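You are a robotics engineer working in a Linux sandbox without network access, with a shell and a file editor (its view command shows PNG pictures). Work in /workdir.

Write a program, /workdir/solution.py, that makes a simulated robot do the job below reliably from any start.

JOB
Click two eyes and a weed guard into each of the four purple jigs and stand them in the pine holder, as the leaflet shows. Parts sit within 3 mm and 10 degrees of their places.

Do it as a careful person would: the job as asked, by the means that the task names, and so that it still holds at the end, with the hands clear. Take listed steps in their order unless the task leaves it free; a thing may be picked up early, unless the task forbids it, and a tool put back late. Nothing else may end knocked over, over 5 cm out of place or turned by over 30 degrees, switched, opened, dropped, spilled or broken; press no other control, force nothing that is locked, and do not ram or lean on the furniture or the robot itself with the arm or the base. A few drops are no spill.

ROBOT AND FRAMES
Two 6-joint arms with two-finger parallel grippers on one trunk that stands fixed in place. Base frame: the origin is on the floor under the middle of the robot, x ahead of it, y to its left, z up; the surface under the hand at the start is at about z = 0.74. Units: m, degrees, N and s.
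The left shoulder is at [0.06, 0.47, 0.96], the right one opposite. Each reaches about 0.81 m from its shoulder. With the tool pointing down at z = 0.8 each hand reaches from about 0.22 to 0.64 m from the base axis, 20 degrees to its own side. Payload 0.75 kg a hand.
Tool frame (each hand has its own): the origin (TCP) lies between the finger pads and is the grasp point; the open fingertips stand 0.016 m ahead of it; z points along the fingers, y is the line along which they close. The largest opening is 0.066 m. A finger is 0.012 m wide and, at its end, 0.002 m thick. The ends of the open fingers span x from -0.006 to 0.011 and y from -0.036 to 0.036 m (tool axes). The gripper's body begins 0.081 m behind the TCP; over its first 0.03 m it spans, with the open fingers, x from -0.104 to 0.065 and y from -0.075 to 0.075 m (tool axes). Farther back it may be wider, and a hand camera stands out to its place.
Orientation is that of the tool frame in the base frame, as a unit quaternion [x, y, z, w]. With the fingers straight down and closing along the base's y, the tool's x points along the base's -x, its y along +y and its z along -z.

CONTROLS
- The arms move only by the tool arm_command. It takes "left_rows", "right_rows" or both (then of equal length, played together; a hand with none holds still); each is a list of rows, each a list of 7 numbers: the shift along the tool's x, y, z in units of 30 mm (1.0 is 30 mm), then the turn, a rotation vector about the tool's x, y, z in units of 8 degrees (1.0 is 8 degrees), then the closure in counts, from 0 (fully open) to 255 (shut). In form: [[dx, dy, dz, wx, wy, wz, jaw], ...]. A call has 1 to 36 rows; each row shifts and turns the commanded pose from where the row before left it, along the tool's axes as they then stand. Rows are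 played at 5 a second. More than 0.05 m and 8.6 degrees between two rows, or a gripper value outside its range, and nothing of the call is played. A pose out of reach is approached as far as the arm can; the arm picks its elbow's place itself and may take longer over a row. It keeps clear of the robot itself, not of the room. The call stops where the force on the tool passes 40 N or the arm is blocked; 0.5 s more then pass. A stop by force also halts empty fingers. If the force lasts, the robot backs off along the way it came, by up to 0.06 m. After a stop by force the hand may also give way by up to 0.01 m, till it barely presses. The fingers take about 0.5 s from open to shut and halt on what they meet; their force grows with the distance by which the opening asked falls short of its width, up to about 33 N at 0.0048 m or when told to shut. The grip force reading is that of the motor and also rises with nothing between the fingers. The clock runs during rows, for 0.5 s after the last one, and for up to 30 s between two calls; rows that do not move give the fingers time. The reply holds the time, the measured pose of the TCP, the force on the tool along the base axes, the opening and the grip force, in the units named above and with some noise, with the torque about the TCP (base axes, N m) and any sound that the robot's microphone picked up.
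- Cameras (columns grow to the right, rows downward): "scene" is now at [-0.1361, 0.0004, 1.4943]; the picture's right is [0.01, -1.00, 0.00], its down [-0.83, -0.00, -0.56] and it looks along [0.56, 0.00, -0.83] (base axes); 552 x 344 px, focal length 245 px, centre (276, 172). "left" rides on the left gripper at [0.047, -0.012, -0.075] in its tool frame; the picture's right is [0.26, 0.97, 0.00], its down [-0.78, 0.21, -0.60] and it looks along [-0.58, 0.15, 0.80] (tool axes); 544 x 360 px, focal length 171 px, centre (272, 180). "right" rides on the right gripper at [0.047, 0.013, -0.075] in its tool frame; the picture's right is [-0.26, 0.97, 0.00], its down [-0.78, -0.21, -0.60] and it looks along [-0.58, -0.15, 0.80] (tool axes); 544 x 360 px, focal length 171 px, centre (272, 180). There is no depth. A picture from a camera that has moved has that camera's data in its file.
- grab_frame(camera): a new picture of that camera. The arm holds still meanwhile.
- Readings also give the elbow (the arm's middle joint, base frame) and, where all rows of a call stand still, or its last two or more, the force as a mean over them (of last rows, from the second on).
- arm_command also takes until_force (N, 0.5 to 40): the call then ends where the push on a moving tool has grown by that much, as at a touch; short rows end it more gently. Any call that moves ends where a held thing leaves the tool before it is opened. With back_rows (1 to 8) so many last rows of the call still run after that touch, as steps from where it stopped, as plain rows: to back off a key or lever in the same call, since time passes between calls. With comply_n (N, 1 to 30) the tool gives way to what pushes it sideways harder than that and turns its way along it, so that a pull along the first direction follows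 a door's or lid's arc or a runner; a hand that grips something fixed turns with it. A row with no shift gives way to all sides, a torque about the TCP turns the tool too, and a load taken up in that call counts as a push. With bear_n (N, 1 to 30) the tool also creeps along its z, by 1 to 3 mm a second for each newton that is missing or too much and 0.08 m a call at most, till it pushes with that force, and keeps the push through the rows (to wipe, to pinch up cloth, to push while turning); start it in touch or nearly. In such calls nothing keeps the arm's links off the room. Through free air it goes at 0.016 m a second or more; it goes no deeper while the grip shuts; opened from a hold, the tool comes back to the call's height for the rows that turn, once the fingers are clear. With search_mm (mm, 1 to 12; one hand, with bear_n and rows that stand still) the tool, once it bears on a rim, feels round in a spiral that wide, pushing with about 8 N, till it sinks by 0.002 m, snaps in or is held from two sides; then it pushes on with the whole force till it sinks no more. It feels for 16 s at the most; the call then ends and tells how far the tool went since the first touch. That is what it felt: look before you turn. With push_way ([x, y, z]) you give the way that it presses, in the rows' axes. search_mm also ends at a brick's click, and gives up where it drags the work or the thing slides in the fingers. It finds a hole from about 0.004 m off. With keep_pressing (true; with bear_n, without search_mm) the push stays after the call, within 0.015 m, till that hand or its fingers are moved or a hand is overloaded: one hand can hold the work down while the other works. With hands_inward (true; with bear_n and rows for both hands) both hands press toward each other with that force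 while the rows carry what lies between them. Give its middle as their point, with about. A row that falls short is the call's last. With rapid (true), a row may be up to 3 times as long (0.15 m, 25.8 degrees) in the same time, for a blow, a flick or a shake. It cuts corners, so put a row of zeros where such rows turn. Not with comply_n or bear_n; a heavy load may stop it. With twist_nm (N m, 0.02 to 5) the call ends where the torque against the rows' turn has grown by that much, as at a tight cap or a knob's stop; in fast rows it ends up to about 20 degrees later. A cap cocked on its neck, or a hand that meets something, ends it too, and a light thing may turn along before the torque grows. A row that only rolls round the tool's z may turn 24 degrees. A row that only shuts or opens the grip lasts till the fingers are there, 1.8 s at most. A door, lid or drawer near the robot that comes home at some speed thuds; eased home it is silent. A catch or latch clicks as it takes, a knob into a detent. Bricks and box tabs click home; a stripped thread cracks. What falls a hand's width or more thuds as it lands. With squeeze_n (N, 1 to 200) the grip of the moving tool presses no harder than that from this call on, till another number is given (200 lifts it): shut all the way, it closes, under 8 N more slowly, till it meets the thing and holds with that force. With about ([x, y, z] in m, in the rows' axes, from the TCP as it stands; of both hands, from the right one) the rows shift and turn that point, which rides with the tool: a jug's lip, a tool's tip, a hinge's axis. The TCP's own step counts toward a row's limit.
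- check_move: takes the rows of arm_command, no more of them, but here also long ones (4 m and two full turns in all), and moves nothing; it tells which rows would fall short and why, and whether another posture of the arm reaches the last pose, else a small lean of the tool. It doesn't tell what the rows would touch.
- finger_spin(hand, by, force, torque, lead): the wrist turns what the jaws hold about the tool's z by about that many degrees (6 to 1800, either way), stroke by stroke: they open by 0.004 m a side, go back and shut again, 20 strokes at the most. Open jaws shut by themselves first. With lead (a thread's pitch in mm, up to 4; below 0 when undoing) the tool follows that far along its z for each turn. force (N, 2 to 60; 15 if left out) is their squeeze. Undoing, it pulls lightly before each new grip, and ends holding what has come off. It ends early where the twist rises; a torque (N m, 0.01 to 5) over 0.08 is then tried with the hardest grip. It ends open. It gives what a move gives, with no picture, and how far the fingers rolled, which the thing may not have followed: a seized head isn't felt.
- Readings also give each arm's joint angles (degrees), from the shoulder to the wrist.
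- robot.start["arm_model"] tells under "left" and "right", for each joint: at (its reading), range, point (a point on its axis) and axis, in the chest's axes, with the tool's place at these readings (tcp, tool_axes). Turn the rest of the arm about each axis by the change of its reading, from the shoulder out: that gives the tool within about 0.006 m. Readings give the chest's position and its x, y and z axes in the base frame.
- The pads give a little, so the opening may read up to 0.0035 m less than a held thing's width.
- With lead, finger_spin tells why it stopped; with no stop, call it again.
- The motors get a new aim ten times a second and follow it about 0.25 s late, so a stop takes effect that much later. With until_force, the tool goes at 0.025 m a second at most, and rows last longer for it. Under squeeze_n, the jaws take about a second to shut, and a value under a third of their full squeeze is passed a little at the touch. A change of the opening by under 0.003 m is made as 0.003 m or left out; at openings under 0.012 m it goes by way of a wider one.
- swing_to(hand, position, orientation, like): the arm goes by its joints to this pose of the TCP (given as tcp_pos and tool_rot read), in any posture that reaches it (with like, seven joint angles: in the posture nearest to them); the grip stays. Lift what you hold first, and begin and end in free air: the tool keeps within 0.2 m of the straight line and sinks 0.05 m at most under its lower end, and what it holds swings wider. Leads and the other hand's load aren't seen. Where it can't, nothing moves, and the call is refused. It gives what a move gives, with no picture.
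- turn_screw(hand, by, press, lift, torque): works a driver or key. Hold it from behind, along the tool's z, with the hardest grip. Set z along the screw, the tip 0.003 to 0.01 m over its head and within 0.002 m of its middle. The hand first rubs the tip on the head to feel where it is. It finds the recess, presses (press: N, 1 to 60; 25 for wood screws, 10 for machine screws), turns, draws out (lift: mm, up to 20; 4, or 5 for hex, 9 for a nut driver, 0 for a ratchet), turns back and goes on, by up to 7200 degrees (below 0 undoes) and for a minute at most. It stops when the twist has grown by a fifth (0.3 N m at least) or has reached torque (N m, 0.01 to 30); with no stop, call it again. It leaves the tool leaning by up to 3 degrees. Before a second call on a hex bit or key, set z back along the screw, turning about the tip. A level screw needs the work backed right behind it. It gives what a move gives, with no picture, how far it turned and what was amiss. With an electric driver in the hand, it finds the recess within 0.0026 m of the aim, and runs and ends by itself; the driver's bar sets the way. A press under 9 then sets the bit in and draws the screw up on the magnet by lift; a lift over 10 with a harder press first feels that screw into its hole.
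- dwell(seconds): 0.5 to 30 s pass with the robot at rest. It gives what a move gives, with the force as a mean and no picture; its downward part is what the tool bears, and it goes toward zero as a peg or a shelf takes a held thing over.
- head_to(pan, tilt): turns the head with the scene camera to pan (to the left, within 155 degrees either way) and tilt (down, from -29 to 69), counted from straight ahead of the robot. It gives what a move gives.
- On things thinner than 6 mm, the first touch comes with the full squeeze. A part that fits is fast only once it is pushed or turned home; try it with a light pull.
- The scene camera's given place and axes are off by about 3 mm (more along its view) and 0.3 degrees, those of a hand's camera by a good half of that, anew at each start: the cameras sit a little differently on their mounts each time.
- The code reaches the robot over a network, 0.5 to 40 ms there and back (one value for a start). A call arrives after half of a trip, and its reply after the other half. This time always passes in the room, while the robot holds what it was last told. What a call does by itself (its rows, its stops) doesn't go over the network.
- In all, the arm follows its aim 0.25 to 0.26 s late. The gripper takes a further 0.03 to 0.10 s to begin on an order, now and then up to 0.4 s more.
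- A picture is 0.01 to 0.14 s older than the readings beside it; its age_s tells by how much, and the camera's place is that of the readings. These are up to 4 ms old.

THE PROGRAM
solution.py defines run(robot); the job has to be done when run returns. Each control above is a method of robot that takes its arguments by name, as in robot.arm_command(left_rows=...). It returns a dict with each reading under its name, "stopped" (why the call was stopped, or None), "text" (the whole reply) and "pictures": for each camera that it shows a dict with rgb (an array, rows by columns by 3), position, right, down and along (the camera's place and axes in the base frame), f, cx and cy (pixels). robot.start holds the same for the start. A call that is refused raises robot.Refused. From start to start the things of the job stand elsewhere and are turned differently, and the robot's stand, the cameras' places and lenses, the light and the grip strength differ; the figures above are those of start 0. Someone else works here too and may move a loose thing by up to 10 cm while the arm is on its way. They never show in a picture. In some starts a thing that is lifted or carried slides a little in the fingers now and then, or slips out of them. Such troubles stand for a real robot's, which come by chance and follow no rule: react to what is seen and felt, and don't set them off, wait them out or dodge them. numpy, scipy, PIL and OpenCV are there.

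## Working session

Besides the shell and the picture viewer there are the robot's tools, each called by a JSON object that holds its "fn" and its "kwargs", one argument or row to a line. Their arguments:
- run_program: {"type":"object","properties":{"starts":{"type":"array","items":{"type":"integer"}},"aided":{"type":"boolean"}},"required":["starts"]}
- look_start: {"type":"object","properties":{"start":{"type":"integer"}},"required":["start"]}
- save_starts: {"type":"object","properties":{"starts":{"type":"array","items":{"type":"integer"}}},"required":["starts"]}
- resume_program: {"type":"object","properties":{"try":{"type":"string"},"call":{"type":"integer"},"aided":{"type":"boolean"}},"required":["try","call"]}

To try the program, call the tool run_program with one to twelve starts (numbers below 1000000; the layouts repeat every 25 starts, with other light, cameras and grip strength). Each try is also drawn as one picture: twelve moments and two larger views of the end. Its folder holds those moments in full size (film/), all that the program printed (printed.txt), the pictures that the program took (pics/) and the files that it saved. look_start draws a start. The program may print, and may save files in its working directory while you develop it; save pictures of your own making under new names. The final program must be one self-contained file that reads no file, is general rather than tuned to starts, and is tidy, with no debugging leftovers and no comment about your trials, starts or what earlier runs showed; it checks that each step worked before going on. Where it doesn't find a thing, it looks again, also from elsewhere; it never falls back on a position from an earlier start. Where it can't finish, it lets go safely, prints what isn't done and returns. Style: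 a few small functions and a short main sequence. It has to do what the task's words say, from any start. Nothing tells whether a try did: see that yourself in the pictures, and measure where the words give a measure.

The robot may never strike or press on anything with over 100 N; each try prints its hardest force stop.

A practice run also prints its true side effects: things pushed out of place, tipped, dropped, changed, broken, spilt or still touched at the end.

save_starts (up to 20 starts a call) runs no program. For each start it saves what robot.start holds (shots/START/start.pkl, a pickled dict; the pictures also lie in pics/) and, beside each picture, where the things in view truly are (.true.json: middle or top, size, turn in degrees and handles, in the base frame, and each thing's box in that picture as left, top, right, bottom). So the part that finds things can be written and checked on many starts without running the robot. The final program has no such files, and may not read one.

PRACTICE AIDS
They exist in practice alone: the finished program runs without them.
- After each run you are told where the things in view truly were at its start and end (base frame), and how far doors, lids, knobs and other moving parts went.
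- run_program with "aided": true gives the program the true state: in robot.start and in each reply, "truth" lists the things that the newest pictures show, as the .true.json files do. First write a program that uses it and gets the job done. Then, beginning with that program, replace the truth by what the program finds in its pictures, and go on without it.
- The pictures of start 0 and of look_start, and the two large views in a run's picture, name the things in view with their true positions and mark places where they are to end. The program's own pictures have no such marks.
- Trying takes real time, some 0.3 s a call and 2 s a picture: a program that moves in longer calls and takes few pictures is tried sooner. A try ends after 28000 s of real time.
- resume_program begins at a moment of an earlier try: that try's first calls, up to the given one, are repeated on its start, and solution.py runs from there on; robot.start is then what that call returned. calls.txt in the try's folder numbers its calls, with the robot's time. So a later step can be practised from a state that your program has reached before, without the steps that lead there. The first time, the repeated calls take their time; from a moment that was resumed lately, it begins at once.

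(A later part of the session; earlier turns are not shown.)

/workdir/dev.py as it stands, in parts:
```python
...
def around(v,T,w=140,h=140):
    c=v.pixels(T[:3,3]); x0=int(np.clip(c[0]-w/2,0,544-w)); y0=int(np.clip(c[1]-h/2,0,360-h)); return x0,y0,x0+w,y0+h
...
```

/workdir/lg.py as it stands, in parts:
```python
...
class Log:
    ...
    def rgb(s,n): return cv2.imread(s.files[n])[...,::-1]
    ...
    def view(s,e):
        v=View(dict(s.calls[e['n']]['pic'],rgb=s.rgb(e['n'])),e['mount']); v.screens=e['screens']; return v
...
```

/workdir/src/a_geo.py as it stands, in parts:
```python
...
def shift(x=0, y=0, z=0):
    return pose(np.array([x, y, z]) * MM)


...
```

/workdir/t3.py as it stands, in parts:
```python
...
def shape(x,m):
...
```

{"fn": "run_program", "kwargs": {
  "starts": [304,323,401,403,407,409,411,412,414,415,417,419]
}}

```text
start 304: the program ran to its end; ended at 1952 s after 1418 calls; force stops 0; side effects: none; picture: runs/042_start304/film.png
truly, at the start (base frame, m): pine jig holder middle [0.457, 0.102, 0.756], turned 51.0 degrees; musky jig middle [0.422, 0.431, 0.764], turned -102.0 degrees; musky jig middle [0.463, 0.416, 0.764], turned -107.0 degrees; musky jig middle [0.513, 0.409, 0.764], turned -100.0 degrees; musky jig middle [0.554, 0.394, 0.764], turned -105.0 degrees; stem eye middle [0.407, -0.109, 0.763], turned -95.0 degrees; stem eye middle [0.462, -0.114, 0.763], turned -95.0 degrees; long weed guard middle [0.532, -0.115, 0.785], turned -95.0 degrees; stem eye middle [0.458, -0.154, 0.763], turned -95.0 degrees; long weed guard middle [0.528, -0.159, 0.785], turned -95.0 degrees; jig board middle [0.481, 0.417, 0.747], turned -104.0 degrees; eye and guard board middle [0.466, -0.175, 0.752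], turned -95.0 degrees; jig leaflet middle [0.783, 0.132, 0.873], turned -89.0 degrees
truly, at the end (base frame, m): pine jig holder middle [0.457, 0.102, 0.756], turned 51.0 degrees; musky jig middle [0.476, 0.132, 0.779], turned 142.0 degrees; musky jig middle [0.432, 0.077, 0.779], turned 142.0 degrees; musky jig middle [0.387, 0.025, 0.779], turned 139.0 degrees; musky jig middle [0.52, 0.187, 0.779], turned 141.0 degrees; stem eye middle [0.509, 0.118, 0.771], turned 142.0 degrees; long weed guard middle [0.48, 0.129, 0.795], turned 76.0 degrees; stem eye middle [0.541, 0.159, 0.771], turned 141.0 degrees; long weed guard middle [0.524, 0.184, 0.795], turned 99.0 degrees; jig board middle [0.481, 0.417, 0.747], turned -104.0 degrees; towel tray middle [0.485, -0.657, 0.751], turned -90.0 degrees; eye and guard board middle [0.465, -0.175, 0.752], turned -96.0 degrees; jig leaflet middle [0.783, 0.132, 0.873], turned -89.0 degrees
A step failed: the hand does not get to its mark
All four jigs stand in the holder with their eyes and guards.
calls 1418

start 323: the program ran to its end; ended at 1648 s after 1206 calls; force stops 0; side effects: none; picture: runs/042_start323/film.png
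truly, at the start (base frame, m): pine jig holder middle [0.501, 0.039, 0.756], turned 76.0 degrees; musky jig middle [0.485, 0.378, 0.764], turned -88.0 degrees; musky jig middle [0.529, 0.373, 0.764], turned -93.0 degrees; musky jig middle [0.578, 0.378, 0.764], turned -86.0 degrees; musky jig middle [0.622, 0.373, 0.764], turned -91.0 degrees; stem eye middle [0.475, -0.238, 0.763], turned -76.0 degrees; stem eye middle [0.528, -0.225, 0.763], turned -76.0 degrees; long weed guard middle [0.595, -0.203, 0.785], turned -76.0 degrees; stem eye middle [0.484, -0.277, 0.763], turned -76.0 degrees; stem eye middle [0.538, -0.264, 0.763], turned -76.0 degrees; long weed guard middle [0.605, -0.246, 0.785], turned -76.0 degrees; stem eye middle [0.547, -0.303, 0.763], turned -76.0 degrees; long weed guard middle [0.616, -0.288, 0.785], turned -76.0 degrees; long weed guard middle [0.626, -0.331, 0.785], turned -76.0 degrees; eye and guard board middle [0.552, -0.281, 0.752], turned -76.0 degrees; jig board middle [0.546, 0.378, 0.747], turned -90.0 degrees
truly, at the end (base frame, m): pine jig holder middle [0.501, 0.039, 0.756], turned 76.0 degrees; musky jig middle [0.52, 0.142, 0.779], turned 165.0 degrees; musky jig middle [0.503, 0.073, 0.779], turned 165.0 degrees; musky jig middle [0.469, -0.061, 0.779], turned 164.0 degrees; musky jig middle [0.487, 0.006, 0.779], turned 164.0 degrees; stem eye middle [0.551, 0.125, 0.771], turned 165.0 degrees; long weed guard middle [0.524, 0.141, 0.795], turned 122.0 degrees; stem eye middle [0.534, 0.056, 0.771], turned 165.0 degrees; stem eye middle [0.539, 0.073, 0.771], turned 165.0 degrees; long weed guard middle [0.508, 0.072, 0.795], turned 120.0 degrees; stem eye middle [0.504, -0.061, 0.771], turned 164.0 degrees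; long weed guard middle [0.473, -0.062, 0.795], turned 122.0 degrees; stem eye middle [0.517, -0.012, 0.771], turned 164.0 degrees; long weed guard middle [0.491, 0.005, 0.795], turned 66.0 degrees; jig board middle [0.546, 0.378, 0.747], turned -90.0 degrees; eye and guard board middle [0.55, -0.28, 0.752], turned -77.0 degrees
A step failed: the left arm was stopped in row 3 (right hand): the held thing left the tool; the commanded pose is now the measured one
All four jigs stand in the holder with their eyes and guards.
calls 1206

start 401: the program ran to its end; ended at 1521 s after 1096 calls; force stops 0; side effects: none; picture: runs/042_start401/film.png
truly, at the start (base frame, m): pine jig holder middle [0.487, 0.022, 0.756], turned -119.0 degrees; musky jig middle [0.39, 0.328, 0.764], turned -91.0 degrees; musky jig middle [0.433, 0.321, 0.764], turned -96.0 degrees; musky jig middle [0.483, 0.324, 0.764], turned -89.0 degrees; musky jig middle [0.526, 0.317, 0.764], turned -94.0 degrees; stem eye middle [0.376, -0.213, 0.763], turned -91.0 degrees; stem eye middle [0.431, -0.214, 0.763], turned -91.0 degrees; long weed guard middle [0.501, -0.209, 0.785], turned -91.0 degrees; stem eye middle [0.376, -0.253, 0.763], turned -91.0 degrees; stem eye middle [0.431, -0.254, 0.763], turned -91.0 degrees; long weed guard middle [0.501, -0.253, 0.785], turned -91.0 degrees; stem eye middle [0.376, -0.293, 0.763], turned -91.0 degrees; stem eye middle [0.431, -0.294, 0.763], turned -91.0 degrees; long weed guard middle [0.5, -0.297, 0.785], turned -91.0 degrees; stem eye middle [0.43, -0.334, 0.763], turned -91.0 degrees; long weed guard middle [0.5, -0.341, 0.785], turned -91.0 degrees
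truly, at the end (base frame, m): pine jig holder middle [0.487, 0.022, 0.756], turned -119.0 degrees; musky jig middle [0.508, 0.049, 0.779], turned -29.0 degrees; musky jig middle [0.543, 0.111, 0.779], turned -29.0 degrees; musky jig middle [0.475, -0.011, 0.779], turned -29.0 degrees; musky jig middle [0.441, -0.072, 0.779], turned -29.0 degrees; stem eye middle [0.474, 0.057, 0.771], turned -29.0 degrees; long weed guard middle [0.504, 0.051, 0.795], turned -69.0 degrees; stem eye middle [0.449, 0.014, 0.771], turned -29.0 degrees; stem eye middle [0.44, -0.002, 0.771], turned -29.0 degrees; long weed guard middle [0.471, -0.009, 0.795], turned -42.0 degrees; stem eye middle [0.415, -0.048, 0.771], turned -29.0 degrees; long weed guard middle [0.437, -0.07, 0.795], turned -42.0 degrees; jig board middle [0.451, 0.326, 0.747], turned -93.0 degrees; eye and guard board middle [0.44, -0.275, 0.752], turned -90.0 degrees; towel tray middle [0.485, -0.707, 0.751], turned -90.0 degrees
All four jigs stand in the holder with their eyes and guards.
calls 1096

start 403: the program ran to its end; ended at 1805 s after 1254 calls; force stops 0; side effects: none; picture: runs/042_start403/film.png
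truly, at the start (base frame, m): pine jig holder middle [0.477, 0.034, 0.756], turned 42.0 degrees; musky jig middle [0.412, 0.337, 0.764], turned -80.0 degrees; musky jig middle [0.455, 0.338, 0.764], turned -85.0 degrees; musky jig middle [0.504, 0.35, 0.764], turned -78.0 degrees; musky jig middle [0.548, 0.351, 0.764], turned -83.0 degrees; stem eye middle [0.423, -0.181, 0.763], turned -111.0 degrees; stem eye middle [0.475, -0.201, 0.763], turned -111.0 degrees; long weed guard middle [0.542, -0.221, 0.785], turned -111.0 degrees; stem eye middle [0.409, -0.218, 0.763], turned -111.0 degrees; stem eye middle [0.46, -0.238, 0.763], turned -111.0 degrees; long weed guard middle [0.526, -0.262, 0.785], turned -111.0 degrees; stem eye middle [0.394, -0.255, 0.763], turned -111.0 degrees; stem eye middle [0.445, -0.275, 0.763], turned -111.0 degrees; long weed guard middle [0.51, -0.303, 0.785], turned -111.0 degrees; stem eye middle [0.379, -0.292, 0.763], turned -111.0 degrees; stem eye middle [0.431, -0.313, 0.763], turned -111.0 degrees
truly, at the end (base frame, m): pine jig holder middle [0.477, 0.034, 0.756], turned 42.0 degrees; musky jig middle [0.497, 0.063, 0.779], turned 132.0 degrees; musky jig middle [0.55, 0.108, 0.779], turned 132.0 degrees; musky jig middle [0.395, -0.032, 0.779], turned 132.0 degrees; musky jig middle [0.447, 0.017, 0.779], turned 131.0 degrees; long weed guard middle [0.553, 0.105, 0.795], turned 81.0 degrees; stem eye middle [0.411, -0.064, 0.771], turned 132.0 degrees; stem eye middle [0.424, -0.052, 0.771], turned 132.0 degrees; long weed guard middle [0.398, -0.036, 0.795], turned 83.0 degrees; stem eye middle [0.476, -0.003, 0.771], turned 131.0 degrees; long weed guard middle [0.45, 0.014, 0.795], turned 89.0 degrees; jig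 board middle [0.472, 0.346, 0.747], turned -82.0 degrees; eye and guard board middle [0.461, -0.261, 0.752], turned -111.0 degrees; towel tray middle [0.485, -0.707, 0.751], turned -90.0 degrees
All four jigs stand in the holder with their eyes and guards.
calls 1254

start 407: the program ran to its end; ended at 1717 s after 1254 calls; force stops 0; side effects: none; picture: runs/042_start407/film.png
truly, at the start (base frame, m): pine jig holder middle [0.525, -0.017, 0.756], turned -167.0 degrees; musky jig middle [0.43, 0.292, 0.764], turned -99.0 degrees; musky jig middle [0.472, 0.28, 0.764], turned -104.0 degrees; musky jig middle [0.521, 0.275, 0.764], turned -97.0 degrees; musky jig middle [0.563, 0.262, 0.764], turned -102.0 degrees; stem eye middle [0.442, -0.216, 0.763], turned -83.0 degrees; stem eye middle [0.497, -0.209, 0.763], turned -83.0 degrees; long weed guard middle [0.566, -0.195, 0.785], turned -83.0 degrees; stem eye middle [0.447, -0.255, 0.763], turned -83.0 degrees; stem eye middle [0.502, -0.249, 0.763], turned -83.0 degrees; stem eye middle [0.452, -0.295, 0.763], turned -83.0 degrees; stem eye middle [0.507, -0.288, 0.763], turned -83.0 degrees; long weed guard middle [0.576, -0.282, 0.785], turned -83.0 degrees; stem eye middle [0.457, -0.335, 0.763], turned -83.0 degrees; stem eye middle [0.511, -0.328, 0.763], turned -83.0 degrees; jig board middle [0.49, 0.282, 0.747], turned -101.0 degrees
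truly, at the end (base frame, m): pine jig holder middle [0.525, -0.017, 0.756], turned -167.0 degrees; musky jig middle [0.629, 0.001, 0.779], turned -76.0 degrees; musky jig middle [0.561, -0.016, 0.779], turned -75.0 degrees; musky jig middle [0.492, -0.032, 0.779], turned -77.0 degrees; musky jig middle [0.424, -0.048, 0.779], turned -77.0 degrees; stem eye middle [0.561, 0.02, 0.771], turned -75.0 degrees; stem eye middle [0.543, 0.015, 0.771], turned -75.0 degrees; long weed guard middle [0.56, -0.011, 0.795], turned -114.0 degrees; stem eye middle [0.493, 0.004, 0.771], turned -77.0 degrees; stem eye middle [0.476, 0.0, 0.771], turned -77.0 degrees; long weed guard middle [0.491, -0.027, 0.795], turned -115.0 degrees; stem eye middle [0.426, -0.013, 0.771], turned -77.0 degrees; long weed guard middle [0.423, -0.044, 0.795], turned -96.0 degrees; jig board middle [0.49, 0.282, 0.747], turned -101.0 degrees; eye and guard board middle [0.52, -0.264, 0.752], turned -82.0 degrees; towel tray middle [0.535, -0.707, 0.751], turned -90.0 degrees
All four jigs stand in the holder with their eyes and guards.
calls 1254

start 409: the program ran to its end; ended at 1626 s after 1061 calls; force stops 0; side effects: none; picture: runs/042_start409/film.png
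truly, at the start (base frame, m): pine jig holder middle [0.519, 0.068, 0.756], turned 12.0 degrees; musky jig middle [0.483, 0.436, 0.764], turned -89.0 degrees; musky jig middle [0.527, 0.431, 0.764], turned -94.0 degrees; musky jig middle [0.576, 0.435, 0.764], turned -87.0 degrees; musky jig middle [0.62, 0.43, 0.764], turned -92.0 degrees; stem eye middle [0.443, -0.12, 0.763], turned -101.0 degrees; stem eye middle [0.497, -0.13, 0.763], turned -101.0 degrees; long weed guard middle [0.567, -0.138, 0.785], turned -101.0 degrees; stem eye middle [0.436, -0.159, 0.763], turned -101.0 degrees; stem eye middle [0.49, -0.17, 0.763], turned -101.0 degrees; long weed guard middle [0.559, -0.181, 0.785], turned -101.0 degrees; stem eye middle [0.428, -0.198, 0.763], turned -101.0 degrees; stem eye middle [0.482, -0.209, 0.763], turned -101.0 degrees; long weed guard middle [0.551, -0.224, 0.785], turned -101.0 degrees; stem eye middle [0.421, -0.238, 0.763], turned -101.0 degrees; stem eye middle [0.475, -0.248, 0.763], turned -101.0 degrees
truly, at the end (base frame, m): pine jig holder middle [0.519, 0.068, 0.756], turned 12.0 degrees; musky jig middle [0.483, 0.067, 0.779], turned 102.0 degrees; musky jig middle [0.62, 0.095, 0.779], turned 100.0 degrees; musky jig middle [0.551, 0.081, 0.779], turned 101.0 degrees; musky jig middle [0.415, 0.053, 0.779], turned 101.0 degrees; stem eye middle [0.481, 0.031, 0.771], turned 102.0 degrees; long weed guard middle [0.484, 0.062, 0.795], turned 37.0 degrees; long weed guard middle [0.621, 0.09, 0.795], turned 34.0 degrees; long weed guard middle [0.552, 0.077, 0.795], turned 52.0 degrees; stem eye middle [0.413, 0.018, 0.771], turned 101.0 degrees; long weed guard middle [0.416, 0.049, 0.795], turned 58.0 degrees; jig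 board middle [0.544, 0.436, 0.747], turned -91.0 degrees; towel tray middle [0.535, -0.657, 0.751], turned -90.0 degrees; eye and guard board middle [0.496, -0.19, 0.752], turned -100.0 degrees; jig leaflet middle [0.803, 0.176, 0.873], turned -92.0 degrees
A step failed: it found no way there; nothing moved
A step failed: it found no way there; nothing moved
All four jigs stand in the holder with their eyes and guards.
calls 1059

start 411: the program ran to its end; ended at 1884 s after 1318 calls; force stops 0; side effects: none; picture: runs/042_start411/film.png
truly, at the start (base frame, m): pine jig holder middle [0.571, 0.056, 0.756], turned 81.0 degrees; musky jig middle [0.466, 0.399, 0.764], turned -108.0 degrees; musky jig middle [0.506, 0.38, 0.764], turned -113.0 degrees; musky jig middle [0.554, 0.368, 0.764], turned -106.0 degrees; musky jig middle [0.593, 0.349, 0.764], turned -111.0 degrees; stem eye middle [0.454, -0.192, 0.763], turned -100.0 degrees; stem eye middle [0.508, -0.202, 0.763], turned -100.0 degrees; long weed guard middle [0.578, -0.208, 0.785], turned -100.0 degrees; stem eye middle [0.446, -0.231, 0.763], turned -100.0 degrees; stem eye middle [0.5, -0.241, 0.763], turned -100.0 degrees; long weed guard middle [0.57, -0.252, 0.785], turned -100.0 degrees; stem eye middle [0.439, -0.27, 0.763], turned -100.0 degrees; stem eye middle [0.493, -0.28, 0.763], turned -100.0 degrees; long weed guard middle [0.562, -0.295, 0.785], turned -100.0 degrees; stem eye middle [0.432, -0.31, 0.763], turned -100.0 degrees; stem eye middle [0.486, -0.32, 0.763], turned -100.0 degrees
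truly, at the end (base frame, m): pine jig holder middle [0.571, 0.056, 0.756], turned 81.0 degrees; musky jig middle [0.548, -0.046, 0.779], turned 170.0 degrees; musky jig middle [0.558, 0.024, 0.779], turned 172.0 degrees; musky jig middle [0.579, 0.16, 0.779], turned 172.0 degrees; musky jig middle [0.57, 0.091, 0.779], turned 172.0 degrees; stem eye middle [0.611, 0.147, 0.771], turned 172.0 degrees; long weed guard middle [0.583, 0.16, 0.795], turned 134.0 degrees; stem eye middle [0.603, 0.078, 0.771], turned 172.0 degrees; long weed guard middle [0.575, 0.091, 0.795], turned 133.0 degrees; jig board middle [0.524, 0.38, 0.747], turned -110.0 degrees; eye and guard board middle [0.502, -0.267, 0.752], turned -101.0 degrees; towel tray middle [0.535, -0.707, 0.751], turned -90.0 degrees
A step failed: the right arm cannot reach that far
A step failed: the right arm cannot reach that far
All four jigs stand in the holder with their eyes and guards.
calls 1318

start 412: the program ran to its end; ended at 1921 s after 1411 calls; force stops 0; side effects: none; picture: runs/042_start412/film.png
truly, at the start (base frame, m): pine jig holder middle [0.467, 0.049, 0.756], turned 34.0 degrees; musky jig middle [0.431, 0.373, 0.764], turned -80.0 degrees; musky jig middle [0.474, 0.374, 0.764], turned -85.0 degrees; musky jig middle [0.523, 0.386, 0.764], turned -78.0 degrees; musky jig middle [0.566, 0.387, 0.764], turned -83.0 degrees; stem eye middle [0.367, -0.213, 0.763], turned -73.0 degrees; stem eye middle [0.419, -0.197, 0.763], turned -73.0 degrees; long weed guard middle [0.484, -0.171, 0.785], turned -73.0 degrees; stem eye middle [0.379, -0.252, 0.763], turned -73.0 degrees; stem eye middle [0.431, -0.235, 0.763], turned -73.0 degrees; long weed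 guard middle [0.497, -0.213, 0.785], turned -73.0 degrees; stem eye middle [0.391, -0.29, 0.763], turned -73.0 degrees; stem eye middle [0.443, -0.274, 0.763], turned -73.0 degrees; long weed guard middle [0.511, -0.255, 0.785], turned -73.0 degrees; stem eye middle [0.403, -0.328, 0.763], turned -73.0 degrees; stem eye middle [0.455, -0.312, 0.763], turned -73.0 degrees
truly, at the end (base frame, m): pine jig holder middle [0.467, 0.049, 0.756], turned 34.0 degrees; musky jig middle [0.55, 0.113, 0.779], turned 124.0 degrees; musky jig middle [0.491, 0.074, 0.779], turned 125.0 degrees; musky jig middle [0.434, 0.034, 0.779], turned 124.0 degrees; musky jig middle [0.375, -0.004, 0.779], turned 123.0 degrees; stem eye middle [0.561, 0.079, 0.771], turned 124.0 degrees; long weed guard middle [0.552, 0.109, 0.795], turned 58.0 degrees; stem eye middle [0.503, 0.04, 0.771], turned 125.0 degrees; long weed guard middle [0.494, 0.07, 0.795], turned 105.0 degrees; stem eye middle [0.401, -0.027, 0.771], turned 123.0 degrees; long weed guard middle [0.378, -0.008, 0.795], turned 107.0 degrees; jig board middle [0.491, 0.382, 0.747], turned -82.0 degrees; eye and guard board middle [0.445, -0.254, 0.752], turned -73.0 degrees; towel tray middle [0.485, -0.707, 0.751], turned -90.0 degrees
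A step failed: the left arm was stopped in row 3 (right hand): the held thing left the tool; the commanded pose is now the measured one
All four jigs stand in the holder with their eyes and guards.
calls 1411

start 414: the program ran to its end; ended at 1914 s after 1416 calls; force stops 0; side effects: none; picture: runs/042_start414/film.png
truly, at the start (base frame, m): pine jig holder middle [0.548, 0.063, 0.756], turned -83.0 degrees; musky jig middle [0.453, 0.376, 0.764], turned -95.0 degrees; musky jig middle [0.495, 0.367, 0.764], turned -100.0 degrees; musky jig middle [0.545, 0.366, 0.764], turned -93.0 degrees; musky jig middle [0.588, 0.356, 0.764], turned -98.0 degrees; stem eye middle [0.424, -0.195, 0.763], turned -83.0 degrees; stem eye middle [0.478, -0.188, 0.763], turned -83.0 degrees; long weed guard middle [0.547, -0.172, 0.785], turned -83.0 degrees; stem eye middle [0.429, -0.234, 0.763], turned -83.0 degrees; stem eye middle [0.483, -0.227, 0.763], turned -83.0 degrees; long weed guard middle [0.552, -0.216, 0.785], turned -83.0 degrees; stem eye middle [0.434, -0.274, 0.763], turned -83.0 degrees; stem eye middle [0.489, -0.267, 0.763], turned -83.0 degrees; long weed guard middle [0.558, -0.26, 0.785], turned -83.0 degrees; stem eye middle [0.439, -0.314, 0.763], turned -83.0 degrees; stem eye middle [0.494, -0.307, 0.763], turned -83.0 degrees
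truly, at the end (base frame, m): pine jig holder middle [0.548, 0.063, 0.756], turned -83.0 degrees; musky jig middle [0.566, -0.041, 0.779], turned 8.0 degrees; musky jig middle [0.551, 0.097, 0.779], turned 7.0 degrees; musky jig middle [0.542, 0.167, 0.779], turned 7.0 degrees; musky jig middle [0.561, 0.028, 0.779], turned 7.0 degrees; long weed guard middle [0.561, -0.042, 0.794], turned -42.0 degrees; stem eye middle [0.516, 0.102, 0.771], turned 7.0 degrees; stem eye middle [0.519, 0.084, 0.771], turned 7.0 degrees; long weed guard middle [0.547, 0.097, 0.795], turned -35.0 degrees; stem eye middle [0.509, 0.154, 0.771], turned 7.0 degrees; long weed guard middle [0.538, 0.166, 0.795], turned -34.0 degrees; stem eye middle [0.526, 0.033, 0.771], turned 7.0 degrees; stem eye middle [0.528, 0.015, 0.771], turned 7.0 degrees; long weed guard middle [0.556, 0.027, 0.795], turned -12.0 degrees; jig board middle [0.513, 0.37, 0.747], turned -97.0 degrees; eye and guard board middle [0.498, -0.249, 0.752], turned -82.0 degrees
A step failed: a thing is not where it was expected
All four jigs stand in the holder with their eyes and guards.
calls 1416

start 415: the program ran to its end; ended at 1902 s after 1442 calls; force stops 0; side effects: none; picture: runs/042_start415/film.png
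truly, at the start (base frame, m): pine jig holder middle [0.581, 0.031, 0.756], turned -99.0 degrees; musky jig middle [0.471, 0.338, 0.764], turned -101.0 degrees; musky jig middle [0.512, 0.324, 0.764], turned -106.0 degrees; musky jig middle [0.561, 0.317, 0.764], turned -99.0 degrees; musky jig middle [0.603, 0.303, 0.764], turned -104.0 degrees; stem eye middle [0.46, -0.233, 0.763], turned -94.0 degrees; stem eye middle [0.458, -0.273, 0.763], turned -94.0 degrees; stem eye middle [0.455, -0.313, 0.763], turned -94.0 degrees; eye and guard board middle [0.524, -0.257, 0.752], turned -94.0 degrees; jig board middle [0.53, 0.325, 0.747], turned -103.0 degrees
truly, at the end (base frame, m): pine jig holder middle [0.581, 0.031, 0.756], turned -99.0 degrees; musky jig middle [0.582, -0.006, 0.779], turned -10.0 degrees; musky jig middle [0.592, 0.066, 0.779], turned -9.0 degrees; musky jig middle [0.569, -0.073, 0.779], turned -9.0 degrees; musky jig middle [0.605, 0.135, 0.779], turned -9.0 degrees; long weed guard middle [0.578, -0.005, 0.795], turned -75.0 degrees; stem eye middle [0.56, 0.08, 0.771], turned -9.0 degrees; long weed guard middle [0.587, 0.066, 0.795], turned -57.0 degrees; stem eye middle [0.573, 0.149, 0.771], turned -9.0 degrees; stem eye middle [0.57, 0.131, 0.771], turned -9.0 degrees; long weed guard middle [0.601, 0.135, 0.795], turned -55.0 degrees; jig board middle [0.53, 0.325, 0.747], turned -103.0 degrees; eye and guard board middle [0.522, -0.259, 0.752], turned -94.0 degrees; towel tray middle [0.535, -0.707, 0.751], turned -90.0 degrees
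A step failed: the hand does not get to its mark
All four jigs stand in the holder with their eyes and guards.
calls 1442

start 417: the program ran to its end; ended at 1573 s after 1113 calls; force stops 0; side effects: none; picture: runs/042_start417/film.png
truly, at the start (base frame, m): pine jig holder middle [0.473, -0.028, 0.756], turned 163.0 degrees; musky jig middle [0.434, 0.343, 0.764], turned -70.0 degrees; musky jig middle [0.477, 0.351, 0.764], turned -75.0 degrees; musky jig middle [0.523, 0.371, 0.764], turned -68.0 degrees; musky jig middle [0.566, 0.379, 0.764], turned -73.0 degrees; stem eye middle [0.39, -0.246, 0.763], turned -68.0 degrees; stem eye middle [0.441, -0.225, 0.763], turned -68.0 degrees; long weed guard middle [0.503, -0.193, 0.785], turned -68.0 degrees; stem eye middle [0.405, -0.283, 0.763], turned -68.0 degrees; stem eye middle [0.456, -0.262, 0.763], turned -68.0 degrees; long weed guard middle [0.52, -0.234, 0.785], turned -68.0 degrees; stem eye middle [0.421, -0.32, 0.763], turned -68.0 degrees; stem eye middle [0.471, -0.299, 0.763], turned -68.0 degrees; long weed guard middle [0.537, -0.274, 0.785], turned -68.0 degrees; stem eye middle [0.436, -0.357, 0.763], turned -68.0 degrees; stem eye middle [0.487, -0.336, 0.763], turned -68.0 degrees
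truly, at the end (base frame, m): pine jig holder middle [0.473, -0.028, 0.756], turned 163.0 degrees; musky jig middle [0.57, -0.065, 0.779], turned -108.0 degrees; musky jig middle [0.438, -0.024, 0.779], turned -107.0 degrees; musky jig middle [0.506, -0.044, 0.779], turned -108.0 degrees; musky jig middle [0.372, -0.004, 0.779], turned -107.0 degrees; long weed guard middle [0.571, -0.06, 0.795], turned -123.0 degrees; stem eye middle [0.439, 0.012, 0.771], turned -107.0 degrees; long weed guard middle [0.439, -0.019, 0.795], turned -119.0 degrees; long weed guard middle [0.508, -0.04, 0.795], turned 155.0 degrees; stem eye middle [0.373, 0.031, 0.771], turned -107.0 degrees; long weed guard middle [0.373, 0.0, 0.795], turned 155.0 degrees; jig board middle [0.492, 0.362, 0.747], turned -72.0 degrees; eye and guard board middle [0.473, -0.279, 0.752], turned -67.0 degrees; towel tray middle [0.485, -0.707, 0.751], turned -90.0 degrees
All four jigs stand in the holder with their eyes and guards.
calls 1113

start 419: the program ran to its end; ended at 1688 s after 1164 calls; force stops 0; side effects: none; picture: runs/042_start419/film.png
truly, at the start (base frame, m): pine jig holder middle [0.427, 0.103, 0.756], turned 23.0 degrees; musky jig middle [0.355, 0.42, 0.764], turned -70.0 degrees; musky jig middle [0.398, 0.429, 0.764], turned -75.0 degrees; musky jig middle [0.444, 0.449, 0.764], turned -68.0 degrees; musky jig middle [0.487, 0.458, 0.764], turned -73.0 degrees; stem eye middle [0.354, -0.101, 0.763], turned -103.0 degrees; stem eye middle [0.407, -0.114, 0.763], turned -103.0 degrees; long weed guard middle [0.477, -0.124, 0.785], turned -103.0 degrees; stem eye middle [0.345, -0.14, 0.763], turned -103.0 degrees; stem eye middle [0.398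, -0.152, 0.763], turned -103.0 degrees; long weed guard middle [0.467, -0.166, 0.785], turned -103.0 degrees; stem eye middle [0.335, -0.179, 0.763], turned -103.0 degrees; stem eye middle [0.389, -0.191, 0.763], turned -103.0 degrees; long weed guard middle [0.457, -0.209, 0.785], turned -103.0 degrees; stem eye middle [0.326, -0.218, 0.763], turned -103.0 degrees; stem eye middle [0.38, -0.23, 0.763], turned -103.0 degrees
truly, at the end (base frame, m): pine jig holder middle [0.427, 0.103, 0.756], turned 23.0 degrees; musky jig middle [0.33, 0.068, 0.779], turned 114.0 degrees; musky jig middle [0.393, 0.096, 0.779], turned 114.0 degrees; musky jig middle [0.522, 0.15, 0.779], turned 113.0 degrees; musky jig middle [0.457, 0.123, 0.779], turned 114.0 degrees; stem eye middle [0.352, 0.04, 0.771], turned 114.0 degrees; long weed guard middle [0.332, 0.063, 0.795], turned 47.0 degrees; stem eye middle [0.415, 0.068, 0.771], turned 114.0 degrees; long weed guard middle [0.395, 0.091, 0.795], turned 66.0 degrees; stem eye middle [0.527, 0.115, 0.771], turned 113.0 degrees; stem eye middle [0.544, 0.122, 0.771], turned 113.0 degrees; long weed guard middle [0.524, 0.146, 0.795], turned 65.0 degrees; stem eye middle [0.479, 0.095, 0.771], turned 114.0 degrees; long weed guard middle [0.459, 0.119, 0.795], turned 74.0 degrees; jig board middle [0.413, 0.439, 0.747], turned -72.0 degrees; towel tray middle [0.435, -0.607, 0.751], turned -90.0 degrees
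All four jigs stand in the holder with their eyes and guards.
calls 1164
```

```bash
cd /workdir; ls runs | tail -14; python sm.py 042 2>&1 | tail -60; cat lg.py | head -70
```

```text
041_start320
041_start323
042_start304
042_start323
042_start401
042_start403
042_start407
042_start409
042_start411
042_start412
042_start414
042_start415
042_start417
042_start419
042
2 fetch_jig: al4 sc0.84 in0.82  
23 fetch_part:right,eye al3 sc0.73 in0.70  
37 fit:right,left eye al5 sc0.80 in0.70 d26 l-1.5 f18* fitted 0.80 0.07 heard: snap
65 take_over:right al5 sc0.83 in0.72  
86 take_over:left al3 sc0.81 in0.72  
104 fetch_part:right,eye al5 sc0.73 in0.77  
125 fit:right,right eye al7 sc0.79 in0.73 d26 l-4.0 f17* fitted 0.79 0.05 heard: snap
156 fetch_part:right,guard al4 sc0.38 in9.00  guard 0.68 [0.4 0.6] [13.2 -0.1 28.1]
173 fit:right,guard al6 sc0.74 in0.74 d42 l-2.1 f18* fitted 0.75 0.11 heard: snap
208 take_over:right al5 sc0.77 in0.75  
232 take_over:left al4 sc0.86 in0.79  
251 take_over:right al4 sc0.35 in0.60  
270 stand:right al5 sc0.90 in0.63  down [ 0.  -1.8  0.7]
291 check_berth: al0 sc0.89 in9.00  view 0.89 0.95 [-4, -2, 20] view 0.90 0.93 [5, 0, 5] stands [-0.9 -1.8 -0.6 -0.7 -1.6 -0.7]
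297 fetch_jig: al4 sc0.86 in0.83  
317 fetch_part:right,eye al4 sc0.71 in0.77  
334 fit:right,left eye al5 sc0.80 in0.67 d26 l-3.4 f18* fitted 0.83 0.05 heard: snap
364 take_over:right al5 sc0.84 in0.82  
386 take_over:left al3 sc0.82 in0.70  
404 fetch_part:right,eye al3 sc0.70 in0.77  
418 fit:right,right eye al5 sc0.77 in0.57 d26 l-3.8 f16* fitted 0.83 0.05 heard: snap
447 fetch_part:right,guard al3 sc0.33 in9.00  guard 0.71 [0.5 0.5] [13.9 -0.2 27.1]
462 fit:right,guard al14 sc0.77 in0.70 d14 l3.7 f10|d14 l4.4 f11|d14 l3.9 f11|d14 l2.6 f8|d42 l-1.9 f15* fitted 0.77 0.14 heard: snap
531 take_over:right al7 sc0.40 in0.59  
560 take_over:left al4 sc0.70 in0.80  
580 stand:left al2 sc0.91 in0.75  down [-0.5 -1.1 -0.2]
592 check_berth: al0 sc0.82 in9.00  view 0.82 0.88 [-1, -1, 12] view 0.82 0.85 [0, 7, 8] stands [-0.  -0.9  0.2 -0.9 -0.4 -0.2]
599 fetch_jig: al4 sc0.82 in0.85  
620 fetch_part:right,eye al3 sc0.77 in0.73  
633 fit:right,left eye al6 sc0.76 in0.70 d38 l-4.6 f22* fitted 0.86 0.06 heard: snap
664 take_over:right al8 sc0.84 in0.76  
694 take_over:left al7 sc0.82 in0.63  
725 fetch_part:right,eye al4 sc0.67 in0.77  
741 fit:right,right eye al3 sc0.76 in0.78 d21 l-2.6 f14* fitted 0.86 0.05 heard: snap
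764 fetch_part:right,guard al4 sc0.33 in9.00  guard 0.74 [0.6 0.8] [13.8 -0.2 27.5]
780 fit:right,guard al7 sc0.71 in0.83 d14 l3.8 f9|d34 l-3.5 f13* fitted 0.71 0.11 heard: snap
816 take_over:right al5 sc0.90 in0.75  
838 take_over:left al5 sc0.80 in0.72  
860 stand:left al2 sc0.88 in0.75  down [-0.7  0.6  0.5]
872 check_berth: al0 sc0.80 in9.00  view 0.86 0.80 [-2, 0, 16] view 0.90 0.90 [5, 0, 5] stands [-1.2 -0.4  0.3 -1.9 -0.9 -0.3]
879 fetch_jig: al5 sc0.85 in0.89  
902 fetch_part:right,eye al4 sc0.70 in0.73  
917 fit:right,left eye al6 sc0.74 in0.63 d38 l-3.5 f22* fitted 0.80 0.06 heard: snap
948 take_over:right al6 sc0.81 in0.76  
973 take_over:left al4 sc0.82 in0.70  
994 fetch_part:right,eye al6 sc0.70 in0.77  
1015 fit:right,right eye al3 sc0.79 in0.63 d25 l-3.5 f15* fitted 0.79 0.07 heard: snap
1039 fetch_part:right,guard al4 sc0.37 in9.00  guard 0.67 [0.4 1. ] [13.8 -0.2 27.1]
1055 fit:right,guard al8 sc0.76 in0.83 d41 l-1.8 f17* fitted 0.78 0.13 heard: snap
1095 take_over:right al5 sc0.89 in0.78  
1120 take_over:left al5 sc0.75 in0.74  
1142 stand:left al3 sc0.90 in0.73  down [-0.3 -0.7  0.6]
1156 check_berth: al0 sc0.82 in9.00  view 0.84 0.88 [-2, 0, 14] view 0.82 0.88 [0, 8, 6] stands [-0.5 -0.8  0.1 -1.2 -0.5  0.2]
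from dev import *
import os
class Log:
    def __init__(s,run=''):
        if run and os.path.isdir('/workdir/runs/'+run): run='/workdir/runs/'+run
        s.dir=sorted(glob.glob('/workdir/runs/*%s*'%run if 'start' in run else '/workdir/runs/%s*'%run))[-1] if not os.path.isdir(run) else run
        s.log,s.cl=pickle.load(open(s.dir+'/log.pkl','rb'))
        s.calls={e['n']:e for e in s.log if e['kind']=='call'}
        s.looks=[e for e in s.log if e['kind'] in('track','search')]
        fs=[f for f in sorted(glob.glob(s.dir+'/pics/*.png'),key=lambda f:int(os.path.basename(f).split('_')[0]))]
        g=[e for e in s.calls.values() if e['control']=='grab_frame']
        s.files=dict(zip([e['n'] for e in g],fs[-len(g):])) if g else {}
    def rgb(s,n): return cv2.imread(s.files[n])[...,::-1]
    def parts(s,e): return [Part(s.cl[k].astype(float),t,r) for k,t,r in e['parts']]
    def view(s,e):
        v=View(dict(s.calls[e['n']]['pic'],rgb=s.rgb(e['n'])),e['mount']); v.screens=e['screens']; return v
    def ov(s,e,w=140,h=140,scale=2.5,full=False):
        v=s.view(e); return overlay(v,[(s.parts(e),e['T'])],None if full else around(v,e['T'],w,h),scale,'%d %s %.2f'%(e['n'],e['tag'][:16],e['score']),s.rgb(e['n']))
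    def show(s,a=0,b=1e9,only=None):
        for e in s.log:
            if not a<=e['n']<=b: continue
            if e['kind']=='note': print(e['n'],e['tag'],e['text'])
            elif e['kind']=='call':
                if e['extra'] not in ([],['taken']): print(e['n'],e['extra'])
            elif only is None or e['fn'] in only:
                d=gap(e['T0'] if e['kind']=='track' else e['T0'][0],e['T']); print(e['n'],' ',e['hand'][0],e['fn'][:4],'%.2f'%e['score'],(d[:3]*1e3).round(1),np.degrees(d[3:]).round().astype(int),(e['T'][:3,3]*1e3).round(1))
np.set_printoptions(linewidth=220,suppress=True,precision=1)
```

View /workdir/runs/042_start411/film.png

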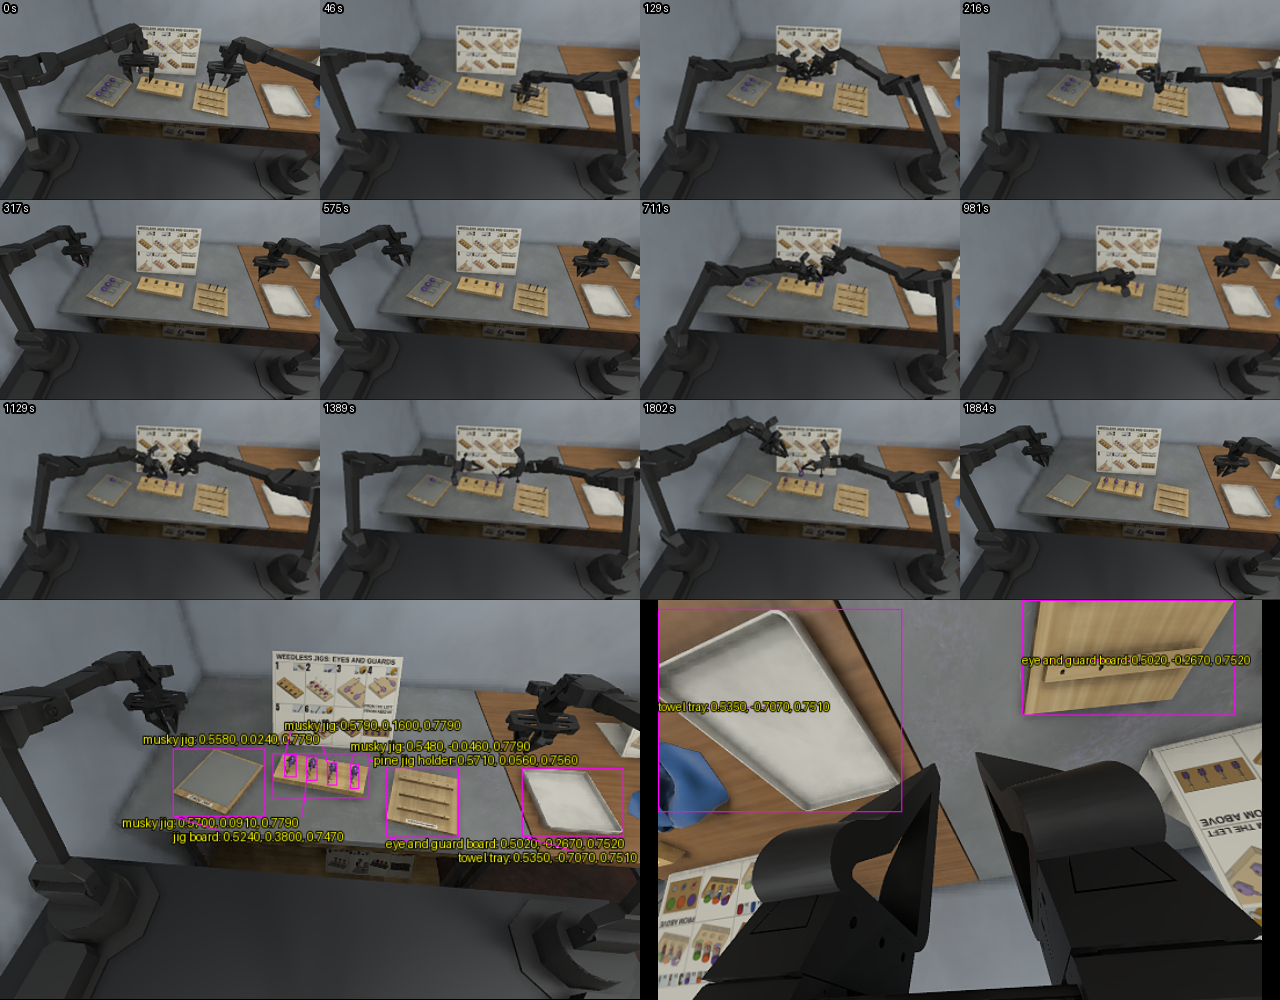

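```bash
cd /workdir; cat > /tmp/endsheet.py <<'EOF'
import sys; sys.path.insert(0,'/workdir')
from lg import *
rows=[]
for d in sorted(glob.glob('/workdir/runs/%s_start*'%sys.argv[1])):
    L=Log(d)
    heard=[x for e in L.calls.values() for x in e['extra'] if x.startswith('heard')]
    txt=' '.join(heard)
    fitted=[e for e in L.log if e['kind']=='note' and e['text'].startswith('fitted')]
    print(d[-3:],'snap',txt.count('snap'),'pop',txt.count('pop'),'thud',txt.count('thud'),'fitted-checks',len(fitted),'other',set(heard)-{'heard: snap'},
          [e['text'] for e in L.log if e['kind']=='note' and e['text'].startswith(('LOST','filled','lay'))])
    ns=sorted({e['n'] for e in L.looks if e['tag'].startswith('check_berth') and e['hand']!='scene'})
    tiles=[]
    for n in ns[-8:]:
        e=[e for e in L.looks if e['n']==n][-1]
        v=L.view(e); x0,y0,x1,y1=around(v,e['T']@shift(8,0,8),110,110)
        im=np.zeros((110,110,3),np.uint8); c=L.rgb(n)[max(y0,0):y1,max(x0,0):x1]; im[:c.shape[0],:c.shape[1]]=c[:110,:110]
        im=cv2.resize(im,None,fx=2,fy=2,interpolation=cv2.INTER_CUBIC); cv2.putText(im,d[-3:],(2,12),0,0.45,(255,255,0),1); tiles.append(im)
    rows.append(np.hstack(tiles+[np.zeros_like(tiles[0])]*(8-len(tiles))))
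for k in range(0,len(rows),6): cv2.imwrite('/workdir/pics/end%d.png'%(k//6),np.vstack(rows[k:k+6])[...,::-1])
EOF
grep -n "def around" -A8 dev.py; python /tmp/endsheet.py 042
```

```text
21:def around(v,T,w=140,h=140):
22-    c=v.pixels(T[:3,3]); x0=int(np.clip(c[0]-w/2,0,544-w)); y0=int(np.clip(c[1]-h/2,0,360-h)); return x0,y0,x0+w,y0+h
23-def sheet(ims,cols=2,out='/workdir/pics/a.png'):
24-    ims=list(ims)
25-    while len(ims)%cols: ims.append(np.zeros_like(ims[0]))
26-    cv2.imwrite(out,np.vstack([np.hstack(ims[i:i+cols]) for i in range(0,len(ims),cols)])[...,::-1])
304 snap 12 pop 0 thud 0 fitted-checks 12 other set() []
323 snap 12 pop 0 thud 0 fitted-checks 11 other set() []
401 snap 12 pop 0 thud 0 fitted-checks 12 other set() []
403 snap 12 pop 0 thud 0 fitted-checks 12 other set() []
407 snap 12 pop 0 thud 0 fitted-checks 12 other set() []
409 snap 12 pop 0 thud 0 fitted-checks 10 other set() []
411 snap 12 pop 0 thud 0 fitted-checks 12 other set() []
412 snap 12 pop 0 thud 0 fitted-checks 11 other set() []
414 snap 12 pop 0 thud 0 fitted-checks 12 other set() []
415 snap 12 pop 0 thud 0 fitted-checks 12 other set() []
417 snap 12 pop 0 thud 0 fitted-checks 12 other set() []
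419 snap 12 pop 0 thud 0 fitted-checks 12 other set() []
```

```bash
cd /workdir; cat tail.py; cat runs/042_start409/printed.txt; head -20 runs/042_start409/calls.txt; cat > /tmp/tr.py <<'EOF'
import sys; sys.path.insert(0,'/workdir')
from lg import *
for d in sorted(glob.glob('/workdir/runs/%s_start*'%sys.argv[1])):
    L=Log(d)
    for e in L.log:
        if e['kind']=='note' and e['tag'].startswith('recover') and e['text']=='begin': print(d[-3:],e['n'],[x['tag'] for x in L.log if x['n']<=e['n'] and not x['tag'].startswith('recover')][-1:])
        if e['kind']=='call' and e['r'].get('stopped'): print(d[-3:],'stop',e['n'],e['tag'],e['r']['stopped'][:70])
EOF
python /tmp/tr.py 042
```

```text
# ======== development logging ========
import pickle as _pk, traceback as _tb
np.set_printoptions(linewidth=220,suppress=True,precision=1)
_LOG=[]; _CL={}; _ST=dict(n=0,depth=0,last=None,tag='',rig=None)
def note(*a): _LOG.append(dict(kind='note',n=_ST['n'],tag=_ST['tag'],text=' '.join('%.2f'%x if isinstance(x,float) else str(x) for x in a)))
def _pack(parts):
    out=[]
    for p in parts:
        k=hash(p.cloud.round(5).tobytes()); _CL.setdefault(k,p.cloud.astype(np.float32)); out.append((k,p.tint,p.role))
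    return out
def _call(self,control,**kw):
    r=_call0(self,control,**kw); _ST['n']+=1; _ST['rig']=self
    e=dict(kind='call',n=_ST['n'],control=control,tag=_ST['tag'],r={k:v for k,v in r.items() if k not in('pictures','text')},extra=[x for x in r['text'].splitlines() if not x.startswith(('left','right','chest','time','head ','stops so far'))])
    if control=='grab_frame': _ST['last']=(_ST['n'],kw['camera']); e['pic']={k:v for k,v in r['pictures'][kw['camera']].items() if k!='rgb'}
    _LOG.append(e); return r
_call0=Rig.call; Rig.call=_call
def _wrapv(name):
    f=getattr(View,name)
    def g(self,parts,T,*a,**k):
        _ST['depth']+=1
        try: s=f(self,parts,T,*a,**k)
        finally: _ST['depth']-=1
        if not _ST['depth']:
            rig=_ST['rig']; h=_ST['last'][1]
            _LOG.append(dict(kind=name,n=_ST['last'][0],hand=h,tag=_ST['tag'],mount=self.mount,screens=[(None,x[1].astype(np.float32),x[2],x[3]) for x in self.screens],parts=_pack(parts),T0=T,T=s.pose,score=s.score,args=a,kw=k,tool=getattr(rig,h).tool if h!='scene' else None,fn=_tb.extract_stack(limit=2)[0].name))
        return s
    setattr(View,name,g)
_wrapv('track'); _wrapv('search')
def _wrapf(name):
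    f=globals()[name]
    def g(*a,**k):
        if name=='put_away' and not a[1].load: return
        old=_ST['tag']; _ST['tag']=name+':'+','.join(x if isinstance(x,str) else x.name for x in a if isinstance(x,(str,Arm))); n0=_ST['n']; note('begin')
        try: return f(*a,**k)
        except Exception as e: note('EXC',repr(e)); raise
        finally: _ST['tag']=old
    globals()[name]=g
for _n in ('fetch_jig','fetch_part','take_over','fit','stand','check_berth','fetch_stray','lay_down','put_away'):
    if _n in globals(): _wrapf(_n)
_run0=run
def run(robot):
    try: _run0(robot)
    except Exception: print(_tb.format_exc()[-700:])
    finally: _pk.dump((_LOG,_CL),open('log.pkl','wb')); print('calls',_ST['n'])
A step failed: it found no way there; nothing moved
A step failed: it found no way there; nothing moved
All four jigs stand in the holder with their eyes and guards.
calls 1059
1 0.8 s swing_to
2 1.5 s swing_to
3 5.5 s arm_command
4 9.6 s arm_command
5 9.6 s grab_frame
6 13.4 s arm_command
7 13.5 s grab_frame
8 18.6 s arm_command
9 20.2 s arm_command
10 20.2 s grab_frame
11 21.9 s arm_command
12 21.9 s grab_frame
13 23.5 s arm_command
14 23.5 s grab_frame
15 24.8 s arm_command
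16 24.9 s grab_frame
17 26.4 s arm_command
18 28.3 s arm_command
19 30.1 s arm_command
20 30.1 s grab_frame
304 stop 78 fit:right,left eye stopped in row 3 (right hand): the held thing left the tool; the comma
323 stop 70 fit:right,left eye stopped in row 3 (right hand): the held thing left the tool; the comma
323 stop 346 fit:right,left eye stopped in row 3 (right hand): the held thing left the tool; the comma
401 stop 68 fit:right,left eye stopped in row 3 (right hand): the held thing left the tool; the comma
409 stop 56 fit:right,left eye stopped in row 3 (right hand): the held thing left the tool; the comma
409 stop 626 fit:right,left eye stopped in row 3 (right hand): the held thing left the tool; the comma
412 stop 759 fit:right,left eye stopped in row 3 (right hand): the held thing left the tool; the comma
```

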